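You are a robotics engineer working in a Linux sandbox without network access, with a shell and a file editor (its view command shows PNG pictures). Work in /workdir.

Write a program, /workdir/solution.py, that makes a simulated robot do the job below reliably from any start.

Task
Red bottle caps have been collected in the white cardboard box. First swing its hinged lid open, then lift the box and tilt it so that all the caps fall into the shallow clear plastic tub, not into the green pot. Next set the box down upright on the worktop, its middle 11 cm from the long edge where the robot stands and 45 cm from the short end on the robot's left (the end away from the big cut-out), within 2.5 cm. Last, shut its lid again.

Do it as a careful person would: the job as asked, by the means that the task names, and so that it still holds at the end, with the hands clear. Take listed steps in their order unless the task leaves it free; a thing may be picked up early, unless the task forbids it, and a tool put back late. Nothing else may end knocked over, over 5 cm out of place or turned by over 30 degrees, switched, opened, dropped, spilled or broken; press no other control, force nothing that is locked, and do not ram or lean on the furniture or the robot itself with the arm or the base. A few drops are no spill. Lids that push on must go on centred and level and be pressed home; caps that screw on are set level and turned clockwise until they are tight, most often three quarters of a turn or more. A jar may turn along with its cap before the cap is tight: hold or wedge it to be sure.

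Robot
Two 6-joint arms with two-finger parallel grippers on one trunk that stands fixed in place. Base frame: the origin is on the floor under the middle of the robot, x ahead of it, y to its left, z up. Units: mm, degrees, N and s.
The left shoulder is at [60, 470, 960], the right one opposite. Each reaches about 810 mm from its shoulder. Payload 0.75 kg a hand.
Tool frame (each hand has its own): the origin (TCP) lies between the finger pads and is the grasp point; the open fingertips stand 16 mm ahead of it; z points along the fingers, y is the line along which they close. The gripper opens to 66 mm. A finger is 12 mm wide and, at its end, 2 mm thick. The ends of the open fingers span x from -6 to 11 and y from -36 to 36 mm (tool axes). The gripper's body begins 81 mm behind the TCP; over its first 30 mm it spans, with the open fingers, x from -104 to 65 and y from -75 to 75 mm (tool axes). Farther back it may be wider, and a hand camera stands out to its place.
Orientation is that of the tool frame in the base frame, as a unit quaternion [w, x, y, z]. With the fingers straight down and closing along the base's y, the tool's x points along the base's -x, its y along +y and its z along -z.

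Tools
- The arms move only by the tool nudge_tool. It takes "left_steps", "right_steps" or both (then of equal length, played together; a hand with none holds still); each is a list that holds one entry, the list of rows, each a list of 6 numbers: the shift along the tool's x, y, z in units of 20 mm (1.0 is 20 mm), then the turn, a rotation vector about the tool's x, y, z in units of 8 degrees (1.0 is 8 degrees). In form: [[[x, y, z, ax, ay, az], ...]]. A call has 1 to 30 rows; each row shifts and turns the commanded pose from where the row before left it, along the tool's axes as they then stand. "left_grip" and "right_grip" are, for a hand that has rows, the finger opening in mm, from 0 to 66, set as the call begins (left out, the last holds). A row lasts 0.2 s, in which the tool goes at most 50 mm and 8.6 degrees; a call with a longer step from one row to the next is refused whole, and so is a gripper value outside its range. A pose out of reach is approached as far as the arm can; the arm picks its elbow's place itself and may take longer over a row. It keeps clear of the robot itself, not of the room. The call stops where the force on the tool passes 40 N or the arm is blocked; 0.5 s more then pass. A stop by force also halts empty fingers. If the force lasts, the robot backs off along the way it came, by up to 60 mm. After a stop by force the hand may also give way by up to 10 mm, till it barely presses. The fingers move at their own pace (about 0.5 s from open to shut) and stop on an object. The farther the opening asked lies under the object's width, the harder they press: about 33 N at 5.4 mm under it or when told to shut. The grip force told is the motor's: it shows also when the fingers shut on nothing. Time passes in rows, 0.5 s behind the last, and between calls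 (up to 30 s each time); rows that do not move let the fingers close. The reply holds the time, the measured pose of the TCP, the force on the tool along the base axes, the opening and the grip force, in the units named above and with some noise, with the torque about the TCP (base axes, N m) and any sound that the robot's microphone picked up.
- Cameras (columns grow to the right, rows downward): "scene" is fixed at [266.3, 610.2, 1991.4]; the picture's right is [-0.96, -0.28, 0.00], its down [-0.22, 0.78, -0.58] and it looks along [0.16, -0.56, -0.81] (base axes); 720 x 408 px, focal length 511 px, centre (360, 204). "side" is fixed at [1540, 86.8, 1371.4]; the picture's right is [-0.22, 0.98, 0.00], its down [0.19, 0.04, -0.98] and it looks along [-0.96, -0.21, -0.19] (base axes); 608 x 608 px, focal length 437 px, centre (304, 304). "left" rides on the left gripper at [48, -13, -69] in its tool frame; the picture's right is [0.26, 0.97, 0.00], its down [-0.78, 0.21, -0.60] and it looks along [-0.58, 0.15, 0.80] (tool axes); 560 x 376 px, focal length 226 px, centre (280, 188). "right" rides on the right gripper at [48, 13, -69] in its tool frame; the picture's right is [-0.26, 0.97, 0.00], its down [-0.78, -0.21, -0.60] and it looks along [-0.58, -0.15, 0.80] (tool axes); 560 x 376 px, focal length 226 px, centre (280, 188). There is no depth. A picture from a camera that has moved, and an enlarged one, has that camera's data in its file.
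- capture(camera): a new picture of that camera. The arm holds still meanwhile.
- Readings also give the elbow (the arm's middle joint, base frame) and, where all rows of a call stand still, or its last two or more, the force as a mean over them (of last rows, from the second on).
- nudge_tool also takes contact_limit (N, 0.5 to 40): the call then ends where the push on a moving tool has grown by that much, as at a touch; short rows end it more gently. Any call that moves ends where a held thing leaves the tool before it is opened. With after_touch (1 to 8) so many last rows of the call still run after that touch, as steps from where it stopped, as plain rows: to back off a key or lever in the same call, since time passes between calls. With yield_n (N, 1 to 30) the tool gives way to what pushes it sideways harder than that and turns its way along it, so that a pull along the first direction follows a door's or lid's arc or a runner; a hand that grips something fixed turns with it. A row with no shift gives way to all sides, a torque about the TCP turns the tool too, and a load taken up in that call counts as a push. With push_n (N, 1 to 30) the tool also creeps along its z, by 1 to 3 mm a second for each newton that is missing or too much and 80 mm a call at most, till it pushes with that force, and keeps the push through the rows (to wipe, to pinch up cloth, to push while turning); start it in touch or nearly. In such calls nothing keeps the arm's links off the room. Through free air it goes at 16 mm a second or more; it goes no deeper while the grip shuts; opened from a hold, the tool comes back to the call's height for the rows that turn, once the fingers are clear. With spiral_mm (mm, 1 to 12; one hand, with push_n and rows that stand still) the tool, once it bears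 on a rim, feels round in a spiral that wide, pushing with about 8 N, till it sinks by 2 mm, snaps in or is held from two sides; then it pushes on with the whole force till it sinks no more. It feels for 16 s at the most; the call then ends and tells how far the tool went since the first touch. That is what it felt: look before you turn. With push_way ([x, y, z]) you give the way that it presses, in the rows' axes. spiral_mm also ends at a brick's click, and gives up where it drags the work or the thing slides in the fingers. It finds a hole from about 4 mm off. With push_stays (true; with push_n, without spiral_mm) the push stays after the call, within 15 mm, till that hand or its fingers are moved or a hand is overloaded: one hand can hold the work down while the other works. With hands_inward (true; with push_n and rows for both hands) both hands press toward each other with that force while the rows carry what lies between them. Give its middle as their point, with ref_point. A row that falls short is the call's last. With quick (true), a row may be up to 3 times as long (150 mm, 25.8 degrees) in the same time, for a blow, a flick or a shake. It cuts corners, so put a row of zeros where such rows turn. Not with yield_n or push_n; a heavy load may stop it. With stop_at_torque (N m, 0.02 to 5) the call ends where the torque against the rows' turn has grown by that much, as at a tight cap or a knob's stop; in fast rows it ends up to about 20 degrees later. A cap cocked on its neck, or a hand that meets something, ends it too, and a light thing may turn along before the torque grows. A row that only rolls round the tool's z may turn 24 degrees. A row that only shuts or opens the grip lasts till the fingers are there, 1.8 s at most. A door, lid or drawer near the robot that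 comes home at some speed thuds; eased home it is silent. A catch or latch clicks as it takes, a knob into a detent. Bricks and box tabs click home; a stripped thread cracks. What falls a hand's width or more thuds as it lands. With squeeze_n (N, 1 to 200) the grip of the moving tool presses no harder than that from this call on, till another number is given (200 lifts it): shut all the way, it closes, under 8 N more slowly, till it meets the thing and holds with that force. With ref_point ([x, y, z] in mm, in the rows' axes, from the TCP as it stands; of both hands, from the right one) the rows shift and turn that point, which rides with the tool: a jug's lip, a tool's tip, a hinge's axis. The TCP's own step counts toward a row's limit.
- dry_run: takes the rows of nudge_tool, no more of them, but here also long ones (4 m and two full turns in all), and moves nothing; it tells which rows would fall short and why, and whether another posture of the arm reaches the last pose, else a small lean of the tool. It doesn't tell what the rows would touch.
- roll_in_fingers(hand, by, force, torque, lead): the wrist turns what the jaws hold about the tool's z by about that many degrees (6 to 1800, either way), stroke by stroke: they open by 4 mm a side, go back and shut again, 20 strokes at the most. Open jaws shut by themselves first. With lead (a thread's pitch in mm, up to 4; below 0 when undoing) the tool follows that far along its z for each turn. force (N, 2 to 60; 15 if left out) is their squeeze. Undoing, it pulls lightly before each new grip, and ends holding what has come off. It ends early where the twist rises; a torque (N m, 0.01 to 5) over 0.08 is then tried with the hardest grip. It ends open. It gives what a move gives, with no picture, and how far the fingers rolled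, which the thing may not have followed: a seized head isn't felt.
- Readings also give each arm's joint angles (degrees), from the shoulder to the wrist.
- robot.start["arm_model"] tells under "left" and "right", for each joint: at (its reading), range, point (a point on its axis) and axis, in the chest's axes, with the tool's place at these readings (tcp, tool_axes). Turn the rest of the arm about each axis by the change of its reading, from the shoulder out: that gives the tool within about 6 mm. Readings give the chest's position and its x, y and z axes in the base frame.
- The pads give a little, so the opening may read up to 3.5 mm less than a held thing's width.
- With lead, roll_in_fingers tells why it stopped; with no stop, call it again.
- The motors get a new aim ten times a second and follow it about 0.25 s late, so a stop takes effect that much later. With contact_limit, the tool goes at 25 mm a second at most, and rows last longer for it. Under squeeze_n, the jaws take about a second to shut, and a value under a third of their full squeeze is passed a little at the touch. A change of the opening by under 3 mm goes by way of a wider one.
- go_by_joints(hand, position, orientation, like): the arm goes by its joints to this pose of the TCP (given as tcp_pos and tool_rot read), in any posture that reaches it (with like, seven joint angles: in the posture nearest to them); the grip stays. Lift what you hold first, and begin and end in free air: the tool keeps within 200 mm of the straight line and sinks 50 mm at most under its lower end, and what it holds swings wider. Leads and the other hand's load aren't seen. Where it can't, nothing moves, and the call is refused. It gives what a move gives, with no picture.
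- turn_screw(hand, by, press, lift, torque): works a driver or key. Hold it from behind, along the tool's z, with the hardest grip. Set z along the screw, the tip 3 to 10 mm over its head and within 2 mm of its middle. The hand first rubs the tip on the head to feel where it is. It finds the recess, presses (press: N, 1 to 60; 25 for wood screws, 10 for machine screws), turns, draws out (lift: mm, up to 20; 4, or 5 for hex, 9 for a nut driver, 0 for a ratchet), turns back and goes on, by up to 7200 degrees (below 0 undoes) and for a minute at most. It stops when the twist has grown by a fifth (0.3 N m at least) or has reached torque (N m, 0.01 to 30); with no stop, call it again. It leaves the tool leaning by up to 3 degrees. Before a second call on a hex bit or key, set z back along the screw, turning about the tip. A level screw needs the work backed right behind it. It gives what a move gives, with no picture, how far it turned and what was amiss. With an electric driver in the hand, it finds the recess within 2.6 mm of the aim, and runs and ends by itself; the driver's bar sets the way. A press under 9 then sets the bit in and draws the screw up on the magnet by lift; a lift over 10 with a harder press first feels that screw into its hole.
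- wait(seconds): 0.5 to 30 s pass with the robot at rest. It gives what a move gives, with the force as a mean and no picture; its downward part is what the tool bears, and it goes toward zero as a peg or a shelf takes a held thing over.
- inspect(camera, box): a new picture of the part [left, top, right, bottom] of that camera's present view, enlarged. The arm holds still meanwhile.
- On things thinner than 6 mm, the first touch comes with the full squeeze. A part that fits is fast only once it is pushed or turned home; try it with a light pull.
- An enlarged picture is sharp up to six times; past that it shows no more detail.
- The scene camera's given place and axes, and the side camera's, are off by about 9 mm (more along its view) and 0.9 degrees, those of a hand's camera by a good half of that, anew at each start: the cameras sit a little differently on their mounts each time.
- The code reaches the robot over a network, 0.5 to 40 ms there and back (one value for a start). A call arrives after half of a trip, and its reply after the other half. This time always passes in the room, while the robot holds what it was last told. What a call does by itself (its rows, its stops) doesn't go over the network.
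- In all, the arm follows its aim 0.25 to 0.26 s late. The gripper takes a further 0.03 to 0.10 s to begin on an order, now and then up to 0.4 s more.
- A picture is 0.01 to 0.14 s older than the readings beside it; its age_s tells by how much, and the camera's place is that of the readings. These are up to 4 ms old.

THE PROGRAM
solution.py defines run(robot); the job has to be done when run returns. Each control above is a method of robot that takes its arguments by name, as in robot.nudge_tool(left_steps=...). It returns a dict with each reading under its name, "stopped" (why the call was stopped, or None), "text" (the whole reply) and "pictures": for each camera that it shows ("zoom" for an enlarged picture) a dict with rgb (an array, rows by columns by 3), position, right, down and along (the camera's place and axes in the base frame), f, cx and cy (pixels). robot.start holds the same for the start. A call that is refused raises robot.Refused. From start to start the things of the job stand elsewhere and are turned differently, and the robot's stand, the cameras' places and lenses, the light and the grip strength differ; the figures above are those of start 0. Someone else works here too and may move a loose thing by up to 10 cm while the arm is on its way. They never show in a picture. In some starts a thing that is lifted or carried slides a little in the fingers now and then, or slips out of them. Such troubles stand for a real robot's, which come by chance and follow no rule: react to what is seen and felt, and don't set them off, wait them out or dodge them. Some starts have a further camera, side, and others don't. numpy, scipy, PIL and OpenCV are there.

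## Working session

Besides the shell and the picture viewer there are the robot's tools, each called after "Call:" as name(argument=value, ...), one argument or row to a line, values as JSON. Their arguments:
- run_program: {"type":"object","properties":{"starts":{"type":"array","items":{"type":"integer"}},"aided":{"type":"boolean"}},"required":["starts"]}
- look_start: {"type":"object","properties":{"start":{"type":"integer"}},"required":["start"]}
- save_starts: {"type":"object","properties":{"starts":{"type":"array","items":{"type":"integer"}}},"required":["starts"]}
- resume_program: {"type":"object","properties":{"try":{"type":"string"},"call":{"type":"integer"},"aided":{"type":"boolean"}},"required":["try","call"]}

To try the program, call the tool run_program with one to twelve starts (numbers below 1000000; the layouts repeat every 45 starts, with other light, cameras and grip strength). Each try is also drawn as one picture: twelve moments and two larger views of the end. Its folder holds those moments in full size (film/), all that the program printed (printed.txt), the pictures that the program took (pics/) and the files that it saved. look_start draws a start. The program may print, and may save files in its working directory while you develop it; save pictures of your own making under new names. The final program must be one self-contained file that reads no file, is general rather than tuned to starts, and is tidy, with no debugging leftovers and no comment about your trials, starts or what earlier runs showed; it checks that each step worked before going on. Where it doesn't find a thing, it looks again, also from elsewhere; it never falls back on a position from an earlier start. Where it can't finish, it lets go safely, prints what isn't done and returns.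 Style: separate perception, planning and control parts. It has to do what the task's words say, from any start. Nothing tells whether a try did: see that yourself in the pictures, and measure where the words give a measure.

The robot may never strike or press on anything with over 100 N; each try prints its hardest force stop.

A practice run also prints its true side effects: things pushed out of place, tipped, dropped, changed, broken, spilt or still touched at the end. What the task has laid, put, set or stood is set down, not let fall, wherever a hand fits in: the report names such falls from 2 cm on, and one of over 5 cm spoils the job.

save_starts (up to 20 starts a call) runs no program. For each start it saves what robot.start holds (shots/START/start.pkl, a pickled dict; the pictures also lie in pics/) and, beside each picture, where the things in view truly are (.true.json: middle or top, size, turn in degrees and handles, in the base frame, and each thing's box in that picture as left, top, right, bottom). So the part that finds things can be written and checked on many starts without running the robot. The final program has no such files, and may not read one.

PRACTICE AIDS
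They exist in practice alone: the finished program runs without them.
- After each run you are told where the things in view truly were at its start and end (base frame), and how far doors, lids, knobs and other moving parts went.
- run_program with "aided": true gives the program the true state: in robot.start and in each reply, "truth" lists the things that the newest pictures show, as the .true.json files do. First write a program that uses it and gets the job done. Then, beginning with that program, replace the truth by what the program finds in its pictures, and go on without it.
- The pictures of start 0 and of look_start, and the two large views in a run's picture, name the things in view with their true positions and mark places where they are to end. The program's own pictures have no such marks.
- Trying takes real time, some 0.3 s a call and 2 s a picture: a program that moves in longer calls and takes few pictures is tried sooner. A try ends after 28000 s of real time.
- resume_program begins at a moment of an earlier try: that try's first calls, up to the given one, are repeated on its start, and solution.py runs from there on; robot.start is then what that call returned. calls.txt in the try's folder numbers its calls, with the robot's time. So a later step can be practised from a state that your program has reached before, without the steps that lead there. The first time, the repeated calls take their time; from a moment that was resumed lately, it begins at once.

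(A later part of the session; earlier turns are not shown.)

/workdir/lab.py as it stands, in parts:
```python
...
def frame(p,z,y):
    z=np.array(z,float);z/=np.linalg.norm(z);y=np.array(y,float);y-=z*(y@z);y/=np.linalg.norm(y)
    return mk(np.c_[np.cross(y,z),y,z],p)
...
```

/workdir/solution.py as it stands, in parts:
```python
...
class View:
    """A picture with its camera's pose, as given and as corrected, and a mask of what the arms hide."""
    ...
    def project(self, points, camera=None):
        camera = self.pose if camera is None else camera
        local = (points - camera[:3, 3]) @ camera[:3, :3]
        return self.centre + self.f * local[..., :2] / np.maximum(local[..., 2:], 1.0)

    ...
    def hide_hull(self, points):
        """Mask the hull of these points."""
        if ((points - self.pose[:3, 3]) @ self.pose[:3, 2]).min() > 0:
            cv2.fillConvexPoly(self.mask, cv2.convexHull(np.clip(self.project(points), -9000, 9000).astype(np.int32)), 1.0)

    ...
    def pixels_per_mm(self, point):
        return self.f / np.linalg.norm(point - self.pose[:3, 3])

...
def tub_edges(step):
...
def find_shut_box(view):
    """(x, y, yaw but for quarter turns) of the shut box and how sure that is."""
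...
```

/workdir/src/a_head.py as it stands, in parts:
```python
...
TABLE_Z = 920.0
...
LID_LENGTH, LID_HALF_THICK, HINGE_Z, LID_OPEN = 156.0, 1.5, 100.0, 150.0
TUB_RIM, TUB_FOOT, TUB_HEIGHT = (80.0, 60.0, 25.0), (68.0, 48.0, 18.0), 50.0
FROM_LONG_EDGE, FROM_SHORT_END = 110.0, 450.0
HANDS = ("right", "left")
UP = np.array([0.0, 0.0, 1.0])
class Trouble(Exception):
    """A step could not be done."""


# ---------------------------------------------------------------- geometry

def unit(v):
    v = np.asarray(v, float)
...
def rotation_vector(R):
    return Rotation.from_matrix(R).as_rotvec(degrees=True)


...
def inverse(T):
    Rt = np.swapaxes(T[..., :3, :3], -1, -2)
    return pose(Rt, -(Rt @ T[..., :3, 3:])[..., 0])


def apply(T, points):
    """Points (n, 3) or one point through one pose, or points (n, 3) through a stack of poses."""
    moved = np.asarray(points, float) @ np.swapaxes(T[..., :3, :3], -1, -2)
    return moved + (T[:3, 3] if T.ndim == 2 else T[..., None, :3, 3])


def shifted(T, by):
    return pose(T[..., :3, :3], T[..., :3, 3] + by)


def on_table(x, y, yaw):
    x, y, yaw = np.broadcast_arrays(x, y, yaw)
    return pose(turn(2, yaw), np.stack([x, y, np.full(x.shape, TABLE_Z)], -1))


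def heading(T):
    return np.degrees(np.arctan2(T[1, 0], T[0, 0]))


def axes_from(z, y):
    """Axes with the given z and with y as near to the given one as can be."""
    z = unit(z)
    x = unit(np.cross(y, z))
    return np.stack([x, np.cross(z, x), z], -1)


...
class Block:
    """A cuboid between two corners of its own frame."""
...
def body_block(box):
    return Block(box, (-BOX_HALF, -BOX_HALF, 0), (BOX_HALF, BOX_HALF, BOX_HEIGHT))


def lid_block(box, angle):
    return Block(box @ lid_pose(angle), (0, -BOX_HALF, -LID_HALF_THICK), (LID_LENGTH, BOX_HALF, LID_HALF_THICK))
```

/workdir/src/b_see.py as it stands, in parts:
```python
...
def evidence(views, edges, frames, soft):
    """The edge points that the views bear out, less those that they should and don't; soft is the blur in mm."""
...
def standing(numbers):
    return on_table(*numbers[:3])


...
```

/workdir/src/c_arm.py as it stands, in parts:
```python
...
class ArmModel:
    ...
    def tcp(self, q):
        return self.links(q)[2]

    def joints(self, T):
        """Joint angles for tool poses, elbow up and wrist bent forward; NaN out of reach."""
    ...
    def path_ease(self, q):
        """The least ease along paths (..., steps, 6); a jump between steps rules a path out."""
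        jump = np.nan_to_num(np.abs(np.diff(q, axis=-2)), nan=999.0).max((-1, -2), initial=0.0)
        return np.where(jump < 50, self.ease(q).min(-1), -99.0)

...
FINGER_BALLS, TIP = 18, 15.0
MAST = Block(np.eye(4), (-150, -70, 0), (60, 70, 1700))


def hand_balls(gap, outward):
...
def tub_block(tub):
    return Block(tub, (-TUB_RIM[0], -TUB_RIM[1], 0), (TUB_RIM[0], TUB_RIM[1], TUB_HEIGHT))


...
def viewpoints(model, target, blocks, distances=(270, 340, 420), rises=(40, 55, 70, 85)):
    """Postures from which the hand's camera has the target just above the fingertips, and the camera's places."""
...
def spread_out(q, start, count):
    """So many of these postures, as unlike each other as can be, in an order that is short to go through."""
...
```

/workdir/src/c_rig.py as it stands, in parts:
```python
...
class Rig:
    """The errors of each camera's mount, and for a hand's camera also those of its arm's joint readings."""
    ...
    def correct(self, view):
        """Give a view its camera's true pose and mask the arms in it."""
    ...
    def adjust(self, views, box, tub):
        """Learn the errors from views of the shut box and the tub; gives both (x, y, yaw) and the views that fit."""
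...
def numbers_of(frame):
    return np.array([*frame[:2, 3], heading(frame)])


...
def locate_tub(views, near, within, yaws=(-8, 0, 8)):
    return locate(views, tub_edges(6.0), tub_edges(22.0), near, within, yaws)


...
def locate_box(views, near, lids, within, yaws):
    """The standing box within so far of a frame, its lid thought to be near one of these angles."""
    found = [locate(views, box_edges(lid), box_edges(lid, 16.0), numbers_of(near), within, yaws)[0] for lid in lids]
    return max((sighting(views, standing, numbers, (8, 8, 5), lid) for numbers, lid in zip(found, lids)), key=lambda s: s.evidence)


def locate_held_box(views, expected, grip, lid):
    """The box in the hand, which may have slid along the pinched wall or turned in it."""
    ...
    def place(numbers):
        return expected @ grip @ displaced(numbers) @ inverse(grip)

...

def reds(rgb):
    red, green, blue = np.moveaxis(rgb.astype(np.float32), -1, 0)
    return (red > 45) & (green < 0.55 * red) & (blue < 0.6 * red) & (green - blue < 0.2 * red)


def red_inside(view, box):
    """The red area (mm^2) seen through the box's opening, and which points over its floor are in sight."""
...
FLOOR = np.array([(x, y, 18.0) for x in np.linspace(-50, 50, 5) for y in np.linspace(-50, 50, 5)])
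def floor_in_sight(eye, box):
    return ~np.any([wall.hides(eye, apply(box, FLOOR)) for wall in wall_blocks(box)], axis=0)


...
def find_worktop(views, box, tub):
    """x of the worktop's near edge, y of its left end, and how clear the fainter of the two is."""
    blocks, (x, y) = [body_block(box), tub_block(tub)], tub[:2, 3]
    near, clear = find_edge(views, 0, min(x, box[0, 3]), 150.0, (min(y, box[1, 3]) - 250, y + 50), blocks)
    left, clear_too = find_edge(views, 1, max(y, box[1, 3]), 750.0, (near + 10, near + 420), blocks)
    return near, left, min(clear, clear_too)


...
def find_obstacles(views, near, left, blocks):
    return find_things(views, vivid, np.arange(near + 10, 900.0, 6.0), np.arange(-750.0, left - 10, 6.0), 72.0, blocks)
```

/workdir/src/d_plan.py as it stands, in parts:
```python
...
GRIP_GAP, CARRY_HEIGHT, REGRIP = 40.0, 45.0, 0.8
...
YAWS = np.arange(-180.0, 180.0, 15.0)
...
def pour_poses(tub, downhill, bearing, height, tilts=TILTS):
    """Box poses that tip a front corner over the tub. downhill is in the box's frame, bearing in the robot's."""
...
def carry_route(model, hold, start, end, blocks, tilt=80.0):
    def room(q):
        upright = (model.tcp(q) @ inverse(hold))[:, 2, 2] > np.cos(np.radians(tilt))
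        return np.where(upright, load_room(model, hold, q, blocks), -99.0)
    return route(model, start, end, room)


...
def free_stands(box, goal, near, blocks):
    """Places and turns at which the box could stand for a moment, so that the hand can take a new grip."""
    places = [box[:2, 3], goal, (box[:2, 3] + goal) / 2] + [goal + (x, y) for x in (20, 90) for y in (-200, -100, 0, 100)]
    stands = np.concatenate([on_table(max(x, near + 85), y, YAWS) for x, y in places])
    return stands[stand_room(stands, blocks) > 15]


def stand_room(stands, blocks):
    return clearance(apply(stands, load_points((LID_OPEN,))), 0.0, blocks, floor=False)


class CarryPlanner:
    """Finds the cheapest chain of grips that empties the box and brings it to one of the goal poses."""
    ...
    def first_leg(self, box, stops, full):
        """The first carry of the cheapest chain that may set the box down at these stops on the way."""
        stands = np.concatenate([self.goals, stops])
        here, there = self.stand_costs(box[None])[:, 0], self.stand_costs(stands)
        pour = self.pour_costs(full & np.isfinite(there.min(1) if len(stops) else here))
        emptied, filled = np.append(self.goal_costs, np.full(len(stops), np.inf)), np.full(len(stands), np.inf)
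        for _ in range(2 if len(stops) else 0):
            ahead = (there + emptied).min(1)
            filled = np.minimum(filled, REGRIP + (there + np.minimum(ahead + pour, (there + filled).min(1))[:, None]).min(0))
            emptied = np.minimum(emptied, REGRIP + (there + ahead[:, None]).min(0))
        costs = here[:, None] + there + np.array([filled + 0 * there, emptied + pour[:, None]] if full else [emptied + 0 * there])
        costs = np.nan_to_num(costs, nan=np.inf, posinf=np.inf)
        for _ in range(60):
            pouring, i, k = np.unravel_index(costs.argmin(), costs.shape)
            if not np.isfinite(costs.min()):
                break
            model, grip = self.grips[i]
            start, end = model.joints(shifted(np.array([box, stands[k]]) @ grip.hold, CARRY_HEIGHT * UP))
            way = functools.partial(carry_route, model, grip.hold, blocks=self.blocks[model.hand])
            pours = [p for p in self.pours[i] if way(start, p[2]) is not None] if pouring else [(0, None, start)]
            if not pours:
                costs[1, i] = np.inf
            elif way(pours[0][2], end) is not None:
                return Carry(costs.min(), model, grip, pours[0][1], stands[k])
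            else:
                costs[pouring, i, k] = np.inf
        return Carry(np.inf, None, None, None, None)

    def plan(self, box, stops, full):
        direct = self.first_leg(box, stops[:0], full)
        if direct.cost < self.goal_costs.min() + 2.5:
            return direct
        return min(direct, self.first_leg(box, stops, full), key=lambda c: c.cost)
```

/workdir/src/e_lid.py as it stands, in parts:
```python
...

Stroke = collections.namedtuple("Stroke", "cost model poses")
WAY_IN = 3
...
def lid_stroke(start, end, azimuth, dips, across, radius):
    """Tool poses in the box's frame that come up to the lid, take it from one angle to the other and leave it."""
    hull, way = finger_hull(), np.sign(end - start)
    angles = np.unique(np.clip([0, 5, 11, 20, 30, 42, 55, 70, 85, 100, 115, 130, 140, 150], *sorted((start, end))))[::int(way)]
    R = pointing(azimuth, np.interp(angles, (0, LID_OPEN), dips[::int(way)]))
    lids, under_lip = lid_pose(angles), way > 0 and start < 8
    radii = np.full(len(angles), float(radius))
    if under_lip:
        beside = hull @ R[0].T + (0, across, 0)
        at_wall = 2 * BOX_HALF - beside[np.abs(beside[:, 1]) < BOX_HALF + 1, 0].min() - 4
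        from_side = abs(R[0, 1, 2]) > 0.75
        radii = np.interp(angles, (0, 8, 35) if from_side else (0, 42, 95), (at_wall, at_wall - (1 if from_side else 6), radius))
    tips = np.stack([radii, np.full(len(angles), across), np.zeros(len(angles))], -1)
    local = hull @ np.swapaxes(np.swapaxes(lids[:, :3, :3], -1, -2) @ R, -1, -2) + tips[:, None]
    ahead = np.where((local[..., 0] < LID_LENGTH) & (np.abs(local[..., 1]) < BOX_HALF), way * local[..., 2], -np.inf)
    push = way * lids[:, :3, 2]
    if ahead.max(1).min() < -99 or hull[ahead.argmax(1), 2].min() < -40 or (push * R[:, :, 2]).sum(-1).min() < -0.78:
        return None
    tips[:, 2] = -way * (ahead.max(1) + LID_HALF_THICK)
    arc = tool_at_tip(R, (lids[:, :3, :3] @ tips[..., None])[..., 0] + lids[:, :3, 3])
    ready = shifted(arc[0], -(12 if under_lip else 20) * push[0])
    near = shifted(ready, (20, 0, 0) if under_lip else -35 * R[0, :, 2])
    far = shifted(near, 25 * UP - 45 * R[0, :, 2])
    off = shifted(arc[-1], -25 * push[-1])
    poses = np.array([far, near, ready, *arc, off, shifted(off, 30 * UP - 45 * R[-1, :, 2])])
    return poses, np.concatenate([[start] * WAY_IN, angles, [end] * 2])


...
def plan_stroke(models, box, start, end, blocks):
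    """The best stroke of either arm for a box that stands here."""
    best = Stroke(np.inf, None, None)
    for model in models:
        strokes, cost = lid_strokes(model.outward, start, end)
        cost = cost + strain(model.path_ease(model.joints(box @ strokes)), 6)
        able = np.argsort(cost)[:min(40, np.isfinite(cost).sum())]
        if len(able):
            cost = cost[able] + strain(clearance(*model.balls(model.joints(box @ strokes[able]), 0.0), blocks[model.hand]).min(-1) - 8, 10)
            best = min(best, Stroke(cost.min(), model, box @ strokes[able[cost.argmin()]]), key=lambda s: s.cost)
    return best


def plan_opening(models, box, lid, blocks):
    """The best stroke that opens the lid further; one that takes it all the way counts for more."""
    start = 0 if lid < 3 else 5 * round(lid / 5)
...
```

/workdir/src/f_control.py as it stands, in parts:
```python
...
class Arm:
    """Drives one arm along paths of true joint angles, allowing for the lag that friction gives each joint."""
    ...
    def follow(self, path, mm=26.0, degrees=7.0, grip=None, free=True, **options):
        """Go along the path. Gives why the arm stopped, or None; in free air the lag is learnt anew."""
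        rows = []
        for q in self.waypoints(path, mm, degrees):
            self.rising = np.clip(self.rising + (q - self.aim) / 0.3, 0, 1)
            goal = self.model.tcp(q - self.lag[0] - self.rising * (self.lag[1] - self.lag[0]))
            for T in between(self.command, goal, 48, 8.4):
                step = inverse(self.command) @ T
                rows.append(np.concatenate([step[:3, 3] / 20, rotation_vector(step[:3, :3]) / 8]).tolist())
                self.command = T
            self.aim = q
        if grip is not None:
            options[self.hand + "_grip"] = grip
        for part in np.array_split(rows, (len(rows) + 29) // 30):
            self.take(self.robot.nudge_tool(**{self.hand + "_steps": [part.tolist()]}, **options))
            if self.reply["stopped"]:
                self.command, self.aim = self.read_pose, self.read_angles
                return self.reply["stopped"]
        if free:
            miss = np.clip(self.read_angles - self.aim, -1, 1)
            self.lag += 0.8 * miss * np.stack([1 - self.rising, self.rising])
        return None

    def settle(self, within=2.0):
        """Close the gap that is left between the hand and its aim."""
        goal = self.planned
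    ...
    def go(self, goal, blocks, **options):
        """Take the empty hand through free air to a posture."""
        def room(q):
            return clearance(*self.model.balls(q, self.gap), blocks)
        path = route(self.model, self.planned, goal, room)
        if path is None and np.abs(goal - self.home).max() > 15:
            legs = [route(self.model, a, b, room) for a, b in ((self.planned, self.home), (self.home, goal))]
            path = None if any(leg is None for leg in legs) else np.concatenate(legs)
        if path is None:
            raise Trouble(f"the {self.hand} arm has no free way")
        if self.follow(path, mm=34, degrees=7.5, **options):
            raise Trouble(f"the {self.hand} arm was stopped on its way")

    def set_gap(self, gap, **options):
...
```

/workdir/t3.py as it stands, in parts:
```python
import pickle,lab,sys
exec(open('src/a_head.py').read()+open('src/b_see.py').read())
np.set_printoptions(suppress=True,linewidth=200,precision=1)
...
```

```bash
cd /workdir && python3 - <<'E'
s=open('src/d_plan.py').read()
s=s.replace('''        costs = here[:, None] + there + np.array([filled + 0 * there, emptied + pour[:, None]] if full else [emptied + 0 * there])
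        costs = np.nan_to_num(costs, nan=np.inf, posinf=np.inf)
''','''        costs = here[:, None] + np.array([there + filled, there + emptied + pour[:, None]] if full else [there + emptied])
''')
open('src/d_plan.py','w').write(s)
s=open('src/a_head.py').read()
s=s.replace('FROM_LONG_EDGE, FROM_SHORT_END = 110.0, 450.0','FROM_LONG_EDGE, FROM_SHORT_END, TOLERANCE = 110.0, 450.0, 25.0\nAIM_FROM_LONG_EDGE, AIM_WITHIN = 92.0, 5.0')
s=s.replace('''    """A step could not be done."""
''','''    """A step could not be done."""


class Upset(Trouble):
    """A move did not go as planned; the step may be tried again."""
''')
s=s.replace('''def axes_from(z, y):''','''def apart(A, B, lever=100.0):
    """How far two poses are apart, for points this far from their origin."""
    step = inverse(A) @ B
    return np.linalg.norm(step[:3, 3]) + lever * np.radians(np.linalg.norm(rotation_vector(step[:3, :3])))


def axes_from(z, y):''')
open('src/a_head.py','w').write(s)
s=open('src/c_arm.py').read()
s=s.replace("    return None\n\n\n\n\ndef viewpoints","    return None\n\n\ndef viewpoints").replace('apart','unlike')
open('src/c_arm.py','w').write(s)

s=open('src/f_control.py').read()
s=s.replace('''        """Go along the path. Gives why the arm stopped, or None; in free air the lag is learnt anew."""
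        rows = []
''','''        """Go along the path; in free air the lag is learnt anew."""
        if not np.isfinite(path).all():
            raise Upset(f"the {self.hand} arm cannot reach so far")
        rows = []
''')
s=s.replace('''                return self.reply["stopped"]
''','''                raise Upset(f"the {self.hand} arm was stopped: {self.reply['stopped']}")
''').replace('''self.rising])
        return None
''','''self.rising])

    def trace(self, poses, **options):
        self.follow(self.model.joints(poses), **options)
''')
s=s.replace('''        if path is None:
            raise Trouble(f"the {self.hand} arm has no free way")
        if self.follow(path, mm=34, degrees=7.5, **options):
            raise Trouble(f"the {self.hand} arm was stopped on its way")
''','''        if path is None:
            raise Upset(f"the {self.hand} arm has no free way")
        self.follow(path, mm=34, degrees=7.5, **options)
''')
s+='''

class Eyes:
    """Takes pictures and hands them on as corrected views."""

    def __init__(self, robot, arms):
        self.robot, self.arms = robot, arms
        self.rig = Rig({hand: arm.model for hand, arm in arms.items()}, robot.start["pictures"])
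        self.fixed = {name: self.view(name, picture) for name, picture in robot.start["pictures"].items() if name not in HANDS}

    def view(self, camera, picture):
        angles, gaps = ({hand: getattr(arm, name) for hand, arm in self.arms.items()} for name in ("read_angles", "gap"))
        return self.rig.correct(View(picture, camera, angles, gaps))

    def look(self, camera):
        return self.view(camera, self.robot.capture(camera=camera)["pictures"][camera])

    def close_ups(self, point, radius):
        """Enlarged views of a place from the fixed cameras that have it in their picture."""
        views = []
        for camera, whole in self.fixed.items():
            middle, half = self.rig.correct(whole).project(point), radius * whole.pixels_per_mm(point)
            if ((middle > 0) & (middle < whole.size)).all():
                part = np.concatenate([np.maximum(middle - half, 0), np.minimum(middle + half, whole.size)])
                views.append(self.view(camera, self.robot.inspect(camera=camera, box=part.astype(int).tolist())["pictures"]["zoom"]))
        return views
'''
open('src/f_control.py','w').write(s)
E
cat > src/h_job.py <<'E'


# ---------------------------------------------------------------- the job

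class Job:
    """What is known of the things, and the steps that work on them. One arm at a time leaves its place of rest."""

    def __init__(self, robot):
        self.robot = robot
        self.arms = {hand: Arm(robot, hand) for hand in HANDS}
        self.models = [arm.model for arm in self.arms.values()]
        self.eyes, self.arm = Eyes(robot, self.arms), self.arms["right"]
        self.box = self.tub = self.near = self.left = self.hold = self.grip = None
        self.lid, self.full, self.obstacles = 0.0, True, []

    # ---- room

    def blocks(self, hand, with_box=True):
        other = next(arm for arm in self.arms.values() if arm.hand != hand)
        blocks = [MAST, *self.obstacles, *other.model.blocks(other.home + other.model.offsets)]
        if self.box is None:
            return blocks + [WORK_AREA]
        return blocks + [tub_block(self.tub)] + [body_block(self.box), lid_block(self.box, self.lid)] * with_box

    def surroundings(self):
        return {hand: self.blocks(hand, with_box=False) for hand in HANDS}

    def rest(self):
        if np.abs(self.arm.aim - self.arm.home).max() > 0.5:
            self.arm.go(self.arm.home + self.arm.model.offsets, self.blocks(self.arm.hand))

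    def go(self, hand, posture, **options):
        if hand != self.arm.hand:
            self.rest()
            self.arm = self.arms[hand]
        self.arm.go(posture, self.blocks(hand), **options)

    # ---- looking

    def tour(self, hand, target, count, **options):
        """Views of a place from the hand's camera, in postures that are unlike each other."""
        postures = viewpoints(self.arms[hand].model, target, self.blocks(hand), **options)[0]
        for posture in spread_out(postures, self.arms[hand].planned, count):
            try:
                self.go(hand, posture)
            except NoWay:
                continue
            yield self.eyes.look(hand)

    def overviews(self):
        """One view of the worktop after another, from ever further places."""
        self.rest()
        for camera in self.eyes.fixed:
            yield self.eyes.look(camera)
        for hand, model in zip(HANDS, self.models):
            for view in self.tour(hand, np.array([520.0, 80.0 * model.outward, TABLE_Z]), 3, distances=(480, 560)):
                yield self.eyes.look("scene")
                yield view

    def first_sight(self):
        """(x, y, yaw) of the shut box and of the tub, roughly."""
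        box = None
        for view in self.overviews():
            if box is None:
                box, sure = find_shut_box(view)
                box = box if sure > 0.95 else None
            if box is not None:
                tub, sure = find_tub(view, standing(box))
                if sure > 0.5:
                    return np.array([box, tub])
        raise Trouble("the box or the tub is nowhere to be seen")

    def survey(self):
        """Find the things and the worktop's edges, and learn how cameras and joints are off."""
        found = self.first_sight()
        self.box, self.tub = standing(found[0]), standing(found[1])
        box_middle, tub_middle = apply(self.box, (0, 0, 50)), apply(self.tub, (0, 0, 25))
        views = self.eyes.close_ups(box_middle, 190) + self.eyes.close_ups(tub_middle, 160)
        views += [*self.tour("right", box_middle, 6), *self.tour("left", box_middle, 6), *self.tour("left", tub_middle, 3)]
        if np.abs(self.first_sight() - found)[:, :2].max() > 6:
            raise Upset("the things were moved while they were being measured")
        box, tub, met = self.eyes.rig.adjust(views, *found)
        self.box, self.tub = standing(box), standing(tub)
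        for camera in ("scene", *HANDS):
            if sum(share > 0.35 for view, share in zip(views, met[0]) if view.camera == camera) < (3 if camera in HANDS else 1):
                raise Upset(f"the views of the {camera} camera do not agree")
        views = [view for view, share in zip(views, met.max(0)) if share > 0.25] + [self.eyes.look(camera) for camera in self.eyes.fixed]
        self.near, self.left, clear = find_worktop(views, self.box, self.tub)
        if clear < 0.12:
            raise Upset("the worktop's edges are not clear")
        self.obstacles = find_obstacles(views, self.near, self.left, [body_block(self.box), tub_block(self.tub)])

    def find_box(self, lids=None, by_hand=True):
        """Measure the standing box and its lid anew; gives how far it is from where it was thought to be."""
        before, lids = self.box, lids or (self.lid,)
        for attempt in range(4):
            middle = apply(self.box, (-20 * (max(lids) > 90), 0, 70))
            views = self.eyes.close_ups(middle, 220 if attempt < 2 else 380) + [self.eyes.look(self.arm.hand) for _ in range(by_hand)]
            seen = locate_box(views, self.box, lids, 126, np.arange(-24, 25, 8) if attempt < 2 else np.arange(-180, 180, 8))
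            shift = np.linalg.norm((seen.frame - self.box)[:3, 3])
            if seen.met.max() > 0.3:
                self.box, self.lid = seen.frame, seen.lid
                if shift < 40:
                    return apart(before, self.box)
        raise Lost("the box is not to be seen standing upright")

    def find_tub(self, held=None):
        """Measure the tub anew; gives how far it is from where it was thought to be."""
        before = self.tub
        views = self.eyes.close_ups(apply(self.tub, (0, 0, 25)), 220)
        for view in views:
            hide_box(view, self.box if held is None else held, self.lid)
        tub, met = locate_tub(views, numbers_of(self.tub), 126, np.arange(-24, 25, 8))
        old, new = (evidence(views, tub_edges(6.0), frame[None], 1.5)[0] for frame in (self.tub, standing(tub)))
        if new > old + 12 and met.max() > 0.25:
            self.tub = standing(tub)
        return apart(before, self.tub)

    def find_held_box(self):
        """Measure how the box now sits in the fingers; gives its frame."""
        expected = self.arm.tcp @ inverse(self.hold)
        if self.arm.gap < 0.3:
            raise Upset("the fingers are empty")
        views = self.eyes.close_ups(apply(expected, (-20, 0, 70)), 220) + [self.eyes.look(self.arm.hand)]
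        seen = locate_held_box(views, expected, self.hold, self.lid)
        if seen.met.max() > 0.25:
            self.hold, self.lid = inverse(seen.frame) @ self.arm.tcp, seen.lid
        return self.arm.tcp @ inverse(self.hold)

    def caps_left(self):
        """Look into the standing box until all of its floor has been seen."""
        unseen, middle = np.ones(len(FLOOR), bool), apply(self.box, (0, 0, 40))
        views = self.eyes.close_ups(middle, 150)
        for _ in range(4):
            for view in views:
                red, seen = red_inside(view, self.box)
                if red > 60:
                    return True
                unseen &= ~seen
            hand, posture = best_look_inside(self.models, self.arm.hand, self.arm.planned, self.box, unseen, {h: self.blocks(h) for h in HANDS})
            if hand is None:
                break
            self.go(hand, posture)
            views = [self.eyes.look(hand)]
        return False

    # ---- the lid

    def swing(self, stroke, end):
        """Come up to the lid, see that the box is still there, and make the stroke."""
        if stroke.model is None:
            raise Trouble("neither arm can get at the lid")
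        on_box, lid = inverse(self.box) @ stroke.poses, self.lid
        self.go(stroke.model.hand, stroke.model.joints(stroke.poses[0]), grip=0.0)
        self.arm.trace(stroke.poses[1])
        self.arm.settle()
        if self.find_box() > 15 or abs(self.lid - lid) > 6:
            self.arm.trace(stroke.poses[0])
            return
        poses = self.box @ on_box
        self.arm.trace(poses[1:WAY_IN], mm=12)
        self.arm.settle(1.2)
        self.arm.trace(poses[WAY_IN - 1:-1], mm=11, degrees=4, free=False)
        self.arm.trace(poses[-1])
        self.find_box((lid, end))

    def open_lid(self):
        for _ in range(8):
            if self.lid > 125:
                return
            stroke = plan_opening(self.models, self.box, self.lid, self.surroundings())
            self.swing(stroke, stroke.end)
        raise Trouble("the lid does not stay open")

    def shut_lid(self):
        for _ in range(5):
            if self.lid < 2:
                return
            self.swing(plan_stroke(self.models, self.box, 5 * round(self.lid / 5 + 0.4), 0, self.surroundings()), 0)
        raise Trouble("the lid does not stay shut")

    # ---- the box

    @property
    def aim(self):
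        return np.array([self.near + AIM_FROM_LONG_EDGE, self.left - FROM_SHORT_END])

    def plan_carry(self):
        blocks = self.surroundings()
        goals = on_table(*self.aim, YAWS)
        goals = goals[stand_room(goals, self.obstacles + [tub_block(self.tub)]) > 4]
        costs = np.array([plan_stroke(self.models, goal, LID_OPEN, 0, blocks).cost + 0.3 * np.sin(np.radians(2 * heading(goal))) ** 2 for goal in goals])
        if not np.isfinite(costs).any():
            raise Trouble("the box's place is not free")
        planner = CarryPlanner(self.models, 5 * round(self.lid / 5), self.tub, goals, costs, blocks)
        carry = planner.plan(self.box, free_stands(self.box, self.aim, self.near, blocks["left"]), self.full)
        if carry.model is None:
            raise Trouble("neither arm can carry the box")
        return carry

    def pick_up(self, carry):
        """Pinch a wall and lift; False if the box had been moved meanwhile."""
        approach = self.box @ carry.grip.approach
        self.go(carry.model.hand, carry.model.joints(approach[0]), grip=GRIP_GAP)
        self.arm.trace(approach[1], mm=15)
        self.arm.settle()
        if self.find_box() > 12:
            self.arm.trace(approach[0])
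            return False
        self.arm.trace(self.box @ carry.grip.approach[1:], mm=12)
        self.arm.settle(1.5)
        self.hold, self.grip = carry.grip.hold, carry.grip
        self.arm.set_gap(0.0)
        self.arm.trace(shifted(self.box @ self.hold, CARRY_HEIGHT * UP), mm=12)
        self.arm.settle(3.0)
        self.find_held_box()
        return True

    def carry_to(self, posture):
        path = carry_route(self.arm.model, self.hold, self.arm.planned, posture, self.blocks(self.arm.hand, with_box=False))
        if path is None:
            raise Upset("there is no free way for the box")
        self.arm.follow(path, mm=20, degrees=5.5)
        self.arm.settle(3.0)

    def tip_out(self, pour):
        """Bring the box over the tub, see that both are where they should be, and tilt."""
        model, lifted = self.arm.model, self.arm.planned
        self.find_tub(self.arm.tcp @ inverse(self.hold))
        for _ in range(4):
            tools = pour_poses(self.tub, *pour) @ self.hold
            if model.path_ease(model.joints(tools)) < -4:
                raise Upset("the tub is now out of reach with this grip")
            self.carry_to(model.joints(tools[0]))
            if self.find_tub(self.find_held_box()) < 10:
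                break
            self.carry_to(lifted)
            self.find_tub(self.find_held_box())
        else:
            raise Upset("the tub does not stay in its place")
        tools = pour_poses(self.tub, *pour) @ self.hold
        self.arm.trace(tools[:3], mm=15, degrees=4)
        self.arm.trace(tools[3:], mm=10, degrees=2)
        self.robot.wait(seconds=1.5)
        self.arm.trace(tools[::-1], mm=18, degrees=5)
        self.find_held_box()

    def set_down(self, stand):
        model = self.arm.model
        self.carry_to(model.joints(shifted(stand @ self.hold, CARRY_HEIGHT * UP)))
        self.find_held_box()
        self.arm.trace(shifted(stand @ self.hold, 8 * UP), mm=10)
        self.arm.settle(1.2)
        self.find_held_box()
        self.arm.trace(shifted(stand @ self.hold, -2 * UP), mm=4, free=False)
        self.box = stand
        self.release()

    def release(self):
        way = (self.box @ self.grip.approach)[::-1]
        way = self.arm.model.tcp(self.arm.planned) @ inverse(way[0]) @ way
        self.arm.set_gap(GRIP_GAP)
        self.hold = None
        self.arm.trace(way, mm=14, free=False)
        self.find_box()

    def carry(self):
        carry = self.plan_carry()
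        if self.pick_up(carry):
            if carry.pour is not None:
                self.tip_out(carry.pour)
            self.set_down(carry.end)
            if carry.pour is not None:
                self.full = self.caps_left()

    def empty_box(self):
        for _ in range(8):
            self.open_lid()
            self.carry()
            if not self.full:
                return
        raise Trouble("caps stay in the box")

    def place_box(self):
        for _ in range(5):
            if np.linalg.norm(self.box[:2, 3] - self.aim) < AIM_WITHIN:
                return
            self.open_lid()
            self.carry()

    def check_result(self):
        self.rest()
        self.find_box(by_hand=False)
        off = np.linalg.norm(self.box[:2, 3] - (self.near + FROM_LONG_EDGE, self.left - FROM_SHORT_END))
        if off > TOLERANCE or self.lid > 3:
            raise Trouble(f"the box stands {off:.0f} mm from its place, its lid at {self.lid:.0f} degrees")

    # ---- when something goes wrong

    def recover(self):
        """Set down what is held, or find the box where it has got to, and draw the hand back."""
        if self.hold is not None and self.arm.gap > 0.3:
            self.set_down(self.box)
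        elif self.near is not None:
            if self.hold is not None:
                self.box, self.hold = on_table(*numbers_of(self.arm.tcp @ inverse(self.hold))), None
            self.arm.trace(shifted(self.arm.tcp, 60 * UP), mm=15)
            self.find_box((0, self.lid, LID_OPEN))

    def attempt(self, step, tries=4):
        for left in reversed(range(tries)):
            try:
                return step()
            except Upset:
                if not left:
                    raise
                self.recover()


def run(robot):
    job = Job(robot)
    steps = [("find the things", job.survey), ("open the lid", job.open_lid), ("pour the caps into the tub", job.empty_box),
             ("set the box down at its place", job.place_box), ("shut the lid", job.shut_lid), ("check the result", job.check_result)]
    for number, (_, step) in enumerate(steps):
        try:
            job.attempt(step)
        except (Trouble, robot.Refused) as trouble:
            print(f"Not done: {', '.join(name for name, _ in steps[number:])} ({trouble}).")
            return
    print("Done: the caps are in the tub, and the box stands shut at its place.")
E
python3 - <<'E'
s=open('/workdir/src/a_head.py').read()
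s=s.replace('''the step may be tried again."""
''','''the step may be tried again."""


class NoWay(Upset):
    """No free way was found; nothing has moved."""


class Lost(Upset):
    """A thing is not where it was looked for."""
''')
open('/workdir/src/a_head.py','w').write(s)
s=open('/workdir/src/f_control.py').read().replace('raise Upset(f"the {self.hand} arm has no free way")','raise NoWay(f"the {self.hand} arm has no free way")')
open('/workdir/src/f_control.py','w').write(s)
s=open('/workdir/src/c_arm.py').read()
s=s.replace('''MAST = Block(np.eye(4), (-150, -70, 0), (60, 70, 1700))
''','''MAST = Block(np.eye(4), (-150, -70, 0), (60, 70, 1700))
WORK_AREA = Block(np.eye(4), (230, -600, TABLE_Z), (900, 600, TABLE_Z + 110))
''')
open('/workdir/src/c_arm.py','w').write(s)
s=open('/workdir/src/c_rig.py').read()
s=s.replace('''def reds(rgb):''','''def hide_box(view, box, lid):
    for block in (body_block(box), lid_block(box, lid)):
        view.hide_hull(apply(block.frame, list(itertools.product(*zip(block.low - 6, block.high + 6)))))


def reds(rgb):''')
open('/workdir/src/c_rig.py','w').write(s)
s=open('/workdir/src/e_lid.py').read()
s=s.replace('"cost model poses"','"cost model poses end"').replace('Stroke(np.inf, None, None)','Stroke(np.inf, None, None, end)').replace('box @ strokes[able[cost.argmin()]])','box @ strokes[able[cost.argmin()]], end)')
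s+='''

def best_look_inside(models, hand, posture, box, unseen, blocks):
    """The arm and posture from which most of the unseen floor shows, the arm at work and a short way preferred."""
    best = (0.0, None, None)
    for model in models:
        q, eyes = viewpoints(model, apply(box, (0, 0, 40)), blocks[model.hand], rises=(55, 65, 75, 85))
        for posture_there, eye in zip(q, eyes):
            gain = (floor_in_sight(eye, box) & unseen).sum()
            gain *= 1 - (np.abs(posture_there - posture).sum() / 4000 if model.hand == hand else 0.2)
            best = max(best, (gain, model.hand, posture_there), key=lambda b: b[0])
    return best[1:]
'''
open('/workdir/src/e_lid.py','w').write(s)
E
cat > dev.py <<'E'


# ---- development wrapper (not part of the final program)
import sys, time, pickle, traceback
np.set_printoptions(suppress=True,linewidth=250,precision=1)
_run=run
class Spy:
    def __init__(s,r): s.__dict__.update(r=r,T={},n=0,t=0)
    def __getattr__(s,k):
        a=getattr(s.r,k)
        if k in('start','Refused'): return a
        def f(**kw):
            x=a(**kw);s.n+=1;s.t=x.get('time',s.t)
            t=x.get('truth')
            if t: s.T.update({y['name']:y for y in (t['things'] if isinstance(t,dict) else t)})
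            snd=[l for l in x.get('text','').split('\n') if any(w in l.lower() for w in('sound','thud','click','heard'))]
            if x.get('stopped') or snd: print('      !!',s.n,k,x.get('stopped'),snd)
            return x
        return f
def run(robot):
    out=sys.stdout;sys.stdout=open('log.txt','w',1);R=Spy(robot);depth=[0];S=[];jobs=[]
    def tr():
        b=R.T.get('white hinge box');u=R.T.get('plastic drip tub')
        return '' if not b else f"TRUE {b['centre']} yaw {(b['yaw']-90+180)%360-180:.0f} tilt {b.get('tilt')} lid {R.T.get('white hinge box lid',{}).get('now')} tub {u and u['centre'][:2]}"
    def wrap(name):
        f=getattr(Job,name)
        def g(self,*a,**k):
            jobs[:]=[self];quiet=name.startswith('find');t0=time.process_time()
            if not quiet: print('  '*depth[0]+f'> {name} call {R.n} t {R.t}',*[ (x.model.hand,round(float(x.cost),2),*((x.end,) if name=='swing' else (x.pour,numbers_of(x.end),x.grip.hold[:3,3],(100*x.grip.hold[:3,2]).round()))) for x in a[:1] if hasattr(x,'model') and x.model])
            depth[0]+=1
            try: r=f(self,*a,**k)
            except Exception as e:
                print('  '*depth[0]+f'X {name}: {type(e).__name__} {e}');raise
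            finally: depth[0]-=1
            if name=='find_box': print('  '*depth[0]+f'box {numbers_of(self.box)} lid {self.lid} moved {r:.1f} off {self.box[:2,3]-self.aim} | {tr()} [{R.n}] {time.process_time()-t0:.0f}s')
            if name=='find_tub': print('  '*depth[0]+f'tub {numbers_of(self.tub)} moved {r:.1f} | {tr()} [{R.n}]')
            if name=='find_held_box': print('  '*depth[0]+f'held {apply(r,(0,0,49))} yaw {heading(r):.0f} tilt {np.degrees(np.arccos(min(1,r[2,2]))):.1f} lid {self.lid} slide {(inverse(self.grip.hold)@self.hold)[:3,3]} {rotation_vector((inverse(self.grip.hold)@self.hold)[:3,:3])} gap {self.arm.gap} | {tr()} [{R.n}]')
            if name=='survey': print(f'  box {numbers_of(self.box)} tub {numbers_of(self.tub)} near {self.near:.1f} left {self.left:.1f} | {tr()}\n  ',{k:v for k,v in self.eyes.rig.errors.items()},len(self.obstacles))
            if name in('caps_left','first_sight'): print('  '*depth[0]+f'= {r}'.replace('\n',''))
            return r
        setattr(Job,name,g)
    for n in 'survey first_sight open_lid shut_lid swing pick_up tip_out set_down release caps_left check_result recover find_box find_tub find_held_box shove stray_caps'.split():
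        if hasattr(Job,n): wrap(n)
    def spy(name):
        f=globals()[name]
        def g(*a,**k):
            r=f(*a,**k)
            if depth[0] and not (name=='locate_tub' and len(a)<4):
                print('  '*depth[0]+'  .',name,*((r.met*100).round(),'ev %.0f'%r.evidence) if hasattr(r,'met') else ((r[0],(r[1]*100).round()) if name=='locate_tub' else (round(r[0]),r[1].sum())))
            return r
        globals()[name]=g
    for n in('locate_box','locate_held_box','locate_tub','red_inside'): spy(n)
    try: _run(R)
    except Exception: traceback.print_exc(file=sys.stdout)
    print('END calls',R.n,'t',R.t,'cpu',round(time.process_time()),[(k,v['centre']) for k,v in R.T.items() if 'cap' in k])
    if jobs: j=jobs[0];pickle.dump(dict(errors=j.eyes.rig.errors,near=j.near,left=j.left,box=j.box,tub=j.tub),open('state.pkl','wb'))
    sys.stdout.close();sys.stdout=out;L=open('log.txt').read().strip().split('\n');print(L[-2][:300])
E
cat > build.sh <<'E'
#!/bin/sh
# ./build.sh -> final program;  ./build.sh dev -> with logging wrapper
cd /workdir; cat src/[a-h]_*.py > solution.py; [ "$1" = dev ] && cat dev.py >> solution.py; python3 -c "import ast;ast.parse(open('solution.py').read())"; wc -l solution.py
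E
chmod +x build.sh; ./build.sh dev
```

```text
1640 solution.py
```

Call:
run_program(
  starts=[1,3,5],
  aided=true,
)

```text
start 1: the program ran to its end; ended at 179 s after 131 calls; force stops 0; side effects: none; picture: runs/017_start1/film.png
truly, at the start (base frame, mm): white hinge box lid middle [473.0, -100.0, 1020.0], turned to -0.0 degrees (shut 0.0, open 150.0); white hinge box middle [476.0, -100.0, 969.0], turned -90.0 degrees; plastic drip tub middle [391.0, 143.0, 945.0], turned 173.0 degrees; near worktop back strip top [393.0, -305.0, 920.0], turned 90.0 degrees; empty parts tub middle [556.0, -420.0, 955.0], turned 90.0 degrees
truly, at the end (base frame, mm): white hinge box lid middle [344.0, -203.0, 1020.0], turned to -0.0 degrees (shut 0.0, open 150.0); white hinge box middle [344.0, -206.0, 969.0], turned 179.0 degrees; plastic drip tub middle [389.0, 143.0, 945.0], turned 172.0 degrees; brush wash bottle cap middle [379.0, 180.0, 940.0], turned -142.0 degrees; brush wash bottle cap middle [336.0, 132.0, 932.0], turned 60.0 degrees; near worktop back strip top [393.0, -305.0, 920.0], turned 90.0 degrees; empty parts tub middle [556.0, -420.0, 955.0], turned 90.0 degrees
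truly, parts that move: white hinge box lid turns from 0 (shut) to 150 (open) degrees: -0 at the start, -0 to 138 on the way, -0 at the end; pull-out oak board slides from 0 (shut) to 300 (open) mm: 0 at the start, 0 to 0 on the way, 0 at the end
Not done: check the result (the box stands 66 mm from its place, its lid at 0 degrees).

start 3: the program ran to its end; ended at 189 s after 136 calls; force stops 0; side effects: none; picture: runs/017_start3/film.png
truly, at the start (base frame, mm): white hinge box lid middle [417.0, -21.0, 1020.0], turned to -0.0 degrees (shut 0.0, open 150.0); white hinge box middle [420.0, -21.0, 969.0], turned -90.0 degrees; plastic drip tub middle [369.0, 161.0, 945.0], turned -2.0 degrees; near worktop back strip top [393.0, -305.0, 920.0], turned 90.0 degrees; empty parts tub middle [500.0, -341.0, 955.0], turned 90.0 degrees
truly, at the end (base frame, mm): white hinge box lid middle [361.0, -88.0, 1020.0], turned to -0.0 degrees (shut 0.0, open 150.0); white hinge box middle [364.0, -88.0, 969.0], turned -104.0 degrees; plastic drip tub middle [367.0, 161.0, 945.0], turned -3.0 degrees; brush wash bottle cap middle [353.0, 128.0, 932.0], turned 145.0 degrees; brush wash bottle cap middle [372.0, 160.0, 932.0], turned 93.0 degrees; near worktop back strip top [393.0, -305.0, 920.0], turned 90.0 degrees; empty parts tub middle [500.0, -341.0, 955.0], turned 90.0 degrees
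truly, parts that move: white hinge box lid turns from 0 (shut) to 150 (open) degrees: -0 at the start, -0 to 139.2 on the way, -0 at the end; pull-out oak board slides from 0 (shut) to 300 (open) mm: 0 at the start, 0 to 0 on the way, 0 at the end
Not done: check the result (the box stands 62 mm from its place, its lid at 0 degrees).

start 5: the program ran to its end; ended at 169 s after 129 calls; force stops 0; side effects: none; picture: runs/017_start5/film.png
truly, at the start (base frame, mm): white hinge box lid middle [566.0, -200.0, 1020.0], turned to -0.0 degrees (shut 0.0, open 150.0); white hinge box middle [569.0, -200.0, 969.0], turned -90.0 degrees; plastic drip tub middle [384.0, 4.0, 945.0], turned 122.0 degrees; near worktop back strip top [393.0, -405.0, 920.0], turned 90.0 degrees; empty parts tub middle [649.0, -520.0, 955.0], turned 90.0 degrees
truly, at the end (base frame, mm): white hinge box lid middle [355.0, -249.0, 1020.0], turned to -0.0 degrees (shut 0.0, open 150.0); white hinge box middle [358.0, -249.0, 969.0], turned -89.0 degrees; plastic drip tub middle [381.0, 3.0, 945.0], turned 123.0 degrees; brush wash bottle cap middle [325.0, 30.0, 932.0], turned -132.0 degrees; brush wash bottle cap middle [360.0, 42.0, 932.0], turned 91.0 degrees; near worktop back strip top [393.0, -405.0, 920.0], turned 90.0 degrees; empty parts tub middle [649.0, -520.0, 955.0], turned 90.0 degrees
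truly, parts that move: white hinge box lid turns from 0 (shut) to 150 (open) degrees: -0 at the start, -0 to 144.2 on the way, -0 at the end; pull-out oak board slides from 0 (shut) to 300 (open) mm: 0 at the start, 0 to 0 on the way, 0 at the end; sanding sheet box lid turns from 0 (shut) to 150 (open) degrees: -0 at the start, -0 to -0 on the way, -0 at the end
Done: the caps are in the tub, and the box stands shut at its place.
```

```bash
cd /workdir; cut -c1-260 runs/017_start1/log.txt
```

```text
> survey call 0 t 0
  > first_sight call 0 t 0
  = [[ 483.1 -102.9   -0.1] [ 397.9  142.1  172.5]]
  > first_sight call 39 t 69.1
  = [[ 483.1 -102.9   -0.1] [ 397.9  142.1  172.5]]
  box [ 479.1  -98.1 -179.3] tub [391.2 144.7 173.3] near 268.2 left 302.2 | TRUE [476.0, -100.0, 969.0] yaw -180 tilt 0 lid -0.0 tub [391.0, 143.0]
   {'scene': array([ 9.6,  2.5, -3.7, -0.1, -0.3, -0.6]), 'right': array([-0.5, -3.2, -0.1, -0.4,  0.4,  0.4,  3. ,  0.4, -0.3, -7.1, -1.9,  4.1]), 'left': array([ 1. , -2.3, -6.9,  0.4, -0.6, -0.4,  0.5,  0.1, -0.5, -0.1,  1.3,  1.9]), 'side': array([ 9. ,  6
> open_lid call 43 t 73.1
  > swing call 43 t 73.1 ('right', 0.11, 142)
        . locate_box [64. 45. 30.] ev 175
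    box [ 479.   -98.1 -179.3] lid 0.0 moved 0.1 off [118.9  49.7] | TRUE [476.0, -100.0, 969.0] yaw -180 tilt 0 lid -0.0 tub [391.0, 143.0] [49] 1s
        . locate_box [51. 46. 17.] ev 221
    box [ 487.9  -98.3 -179.4] lid 139.0 moved 9.0 off [127.7  49.5] | TRUE [485.0, -100.0, 969.0] yaw -180 tilt 0 lid 137.7 tub [391.0, 143.0] [57] 2s
> open_lid call 57 t 97.0
> pick_up call 57 t 97.0 ('right', 1.02, array([-45., 200.,  45.]), array([ 360.2, -147.8,   90. ]), array([15., 74., 76.]), array([-17.,   0., -98.]))
      . locate_box [50. 43. 13.] ev 213
  box [ 488.5  -98.4 -179. ] lid 138.0 moved 1.3 off [128.3  49.4] | TRUE [485.0, -100.0, 969.0] yaw -180 tilt 0 lid 137.7 tub [391.0, 143.0] [62] 1s
      . locate_held_box [53. 55.  1.] ev 185
  held [ 488.   -96.8 1013.3] yaw -179 tilt 0.4 lid 138.0 slide [-1.5 -1.3 -1.1] [-0.6 -0.8 -0.3] gap 2.0 | TRUE [485.0, -99.0, 1014.0] yaw -180 tilt 0 lid 137.9 tub [391.0, 143.0] [71]
> tip_out call 71 t 112.4
      . locate_tub [391.2 145.4 173.1] [42. 49.]
  tub [391.2 144.7 173.3] moved 0.0 | TRUE [485.0, -99.0, 1014.0] yaw -180 tilt 0 lid 138.0 tub [391.0, 143.0] [73]
      . locate_held_box [50. 53.  8.] ev 171
  held [ 477.4  175.8 1099. ] yaw -84 tilt 75.2 lid 138.0 slide [-2.9 -2.  -4.8] [-0.2 -1.1  0.3] gap 2.0 | TRUE [477.0, 172.0, 1100.0] yaw -146 tilt 75 lid 138.0 tub [391.0, 143.0] [80]
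      . locate_tub [390.4 145.1 172.9] [43. 43.]
  tub [391.2 144.7 173.3] moved 0.0 | TRUE [478.0, 172.0, 1101.0] yaw -147 tilt 76 lid 138.0 tub [391.0, 143.0] [82]
      !! 84 nudge_tool None ['heard: thud']
      . locate_held_box [42. 47. 17.] ev 160
  held [ 475.6  175.2 1100.5] yaw -83 tilt 76.1 lid 138.0 slide [-4.3 -2.4 -5.2] [-0.2 -0.6  0.2] gap 2.0 | TRUE [475.0, 172.0, 1101.0] yaw -147 tilt 76 lid 136.5 tub [389.0, 143.0] [89]
> set_down call 89 t 132.7
      . locate_held_box [60. 53.  9.] ev 172
  held [ 357.2 -146.8 1021.4] yaw 89 tilt 0.1 lid 136.0 slide [-6.1 -0.5  1. ] [-0.5 -0.6 -0.7] gap 2.0 | TRUE [354.0, -148.0, 1019.0] yaw 88 tilt 0 lid 136.6 tub [389.0, 143.0] [95]
      . locate_held_box [60. 56.  3.] ev 187
  held [ 359.5 -148.1  975.1] yaw 90 tilt 0.2 lid 136.0 slide [-5.1 -0.7  0. ] [-0.5 -0.7 -0.6] gap 2.0 | TRUE [356.0, -149.0, 974.0] yaw 90 tilt 0 lid 136.8 tub [389.0, 143.0] [102]
  > release call 103 t 147.2
        . locate_box [43. 42. 36.] ev 215
    box [ 360.3 -149.1   89.9] lid 137.0 moved 1.5 off [ 0.1 -1.3] | TRUE [357.0, -148.0, 969.0] yaw 89 tilt 0 lid 137.3 tub [389.0, 143.0] [108] 1s
> caps_left call 108 t 150.1
    . red_inside 0 13
    . red_inside 0 0
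    . red_inside 0 24
= False
> shut_lid call 112 t 152.6
  > swing call 112 t 152.6 ('right', 0.09, 0)
        . locate_box [49. 42. 20.] ev 248
    box [ 360.4 -149.    89.9] lid 136.0 moved 0.3 off [ 0.3 -1.2] | TRUE [357.0, -148.0, 969.0] yaw 89 tilt 0 lid 137.3 tub [389.0, 143.0] [118] 1s
      !! 121 nudge_tool None ['heard: thud']
        . locate_box [51. 31.  4.] ev 152
        . locate_box [52. 31.  3.] ev 153
    box [ 347.5 -206.7   90.1] lid 0.0 moved 59.5 off [-12.7 -58.9] | TRUE [344.0, -206.0, 969.0] yaw 89 tilt 0 lid -0.0 tub [389.0, 143.0] [128] 4s
> check_result call 128 t 172.2
      . locate_box [56. 30.] ev 171
  box [ 347.5 -206.6   90.1] lid 0.0 moved 0.0 off [-12.7 -58.8] | TRUE [344.0, -206.0, 969.0] yaw 89 tilt 0 lid -0.0 tub [389.0, 143.0] [131] 1s
  X check_result: Trouble the box stands 66 mm from its place, its lid at 0 degrees
Not done: check the result (the box stands 66 mm from its place, its lid at 0 degrees).
END calls 131 t 178.8 cpu 25 [('brush wash bottle cap', [336.0, 132.0, 932.0])]
```

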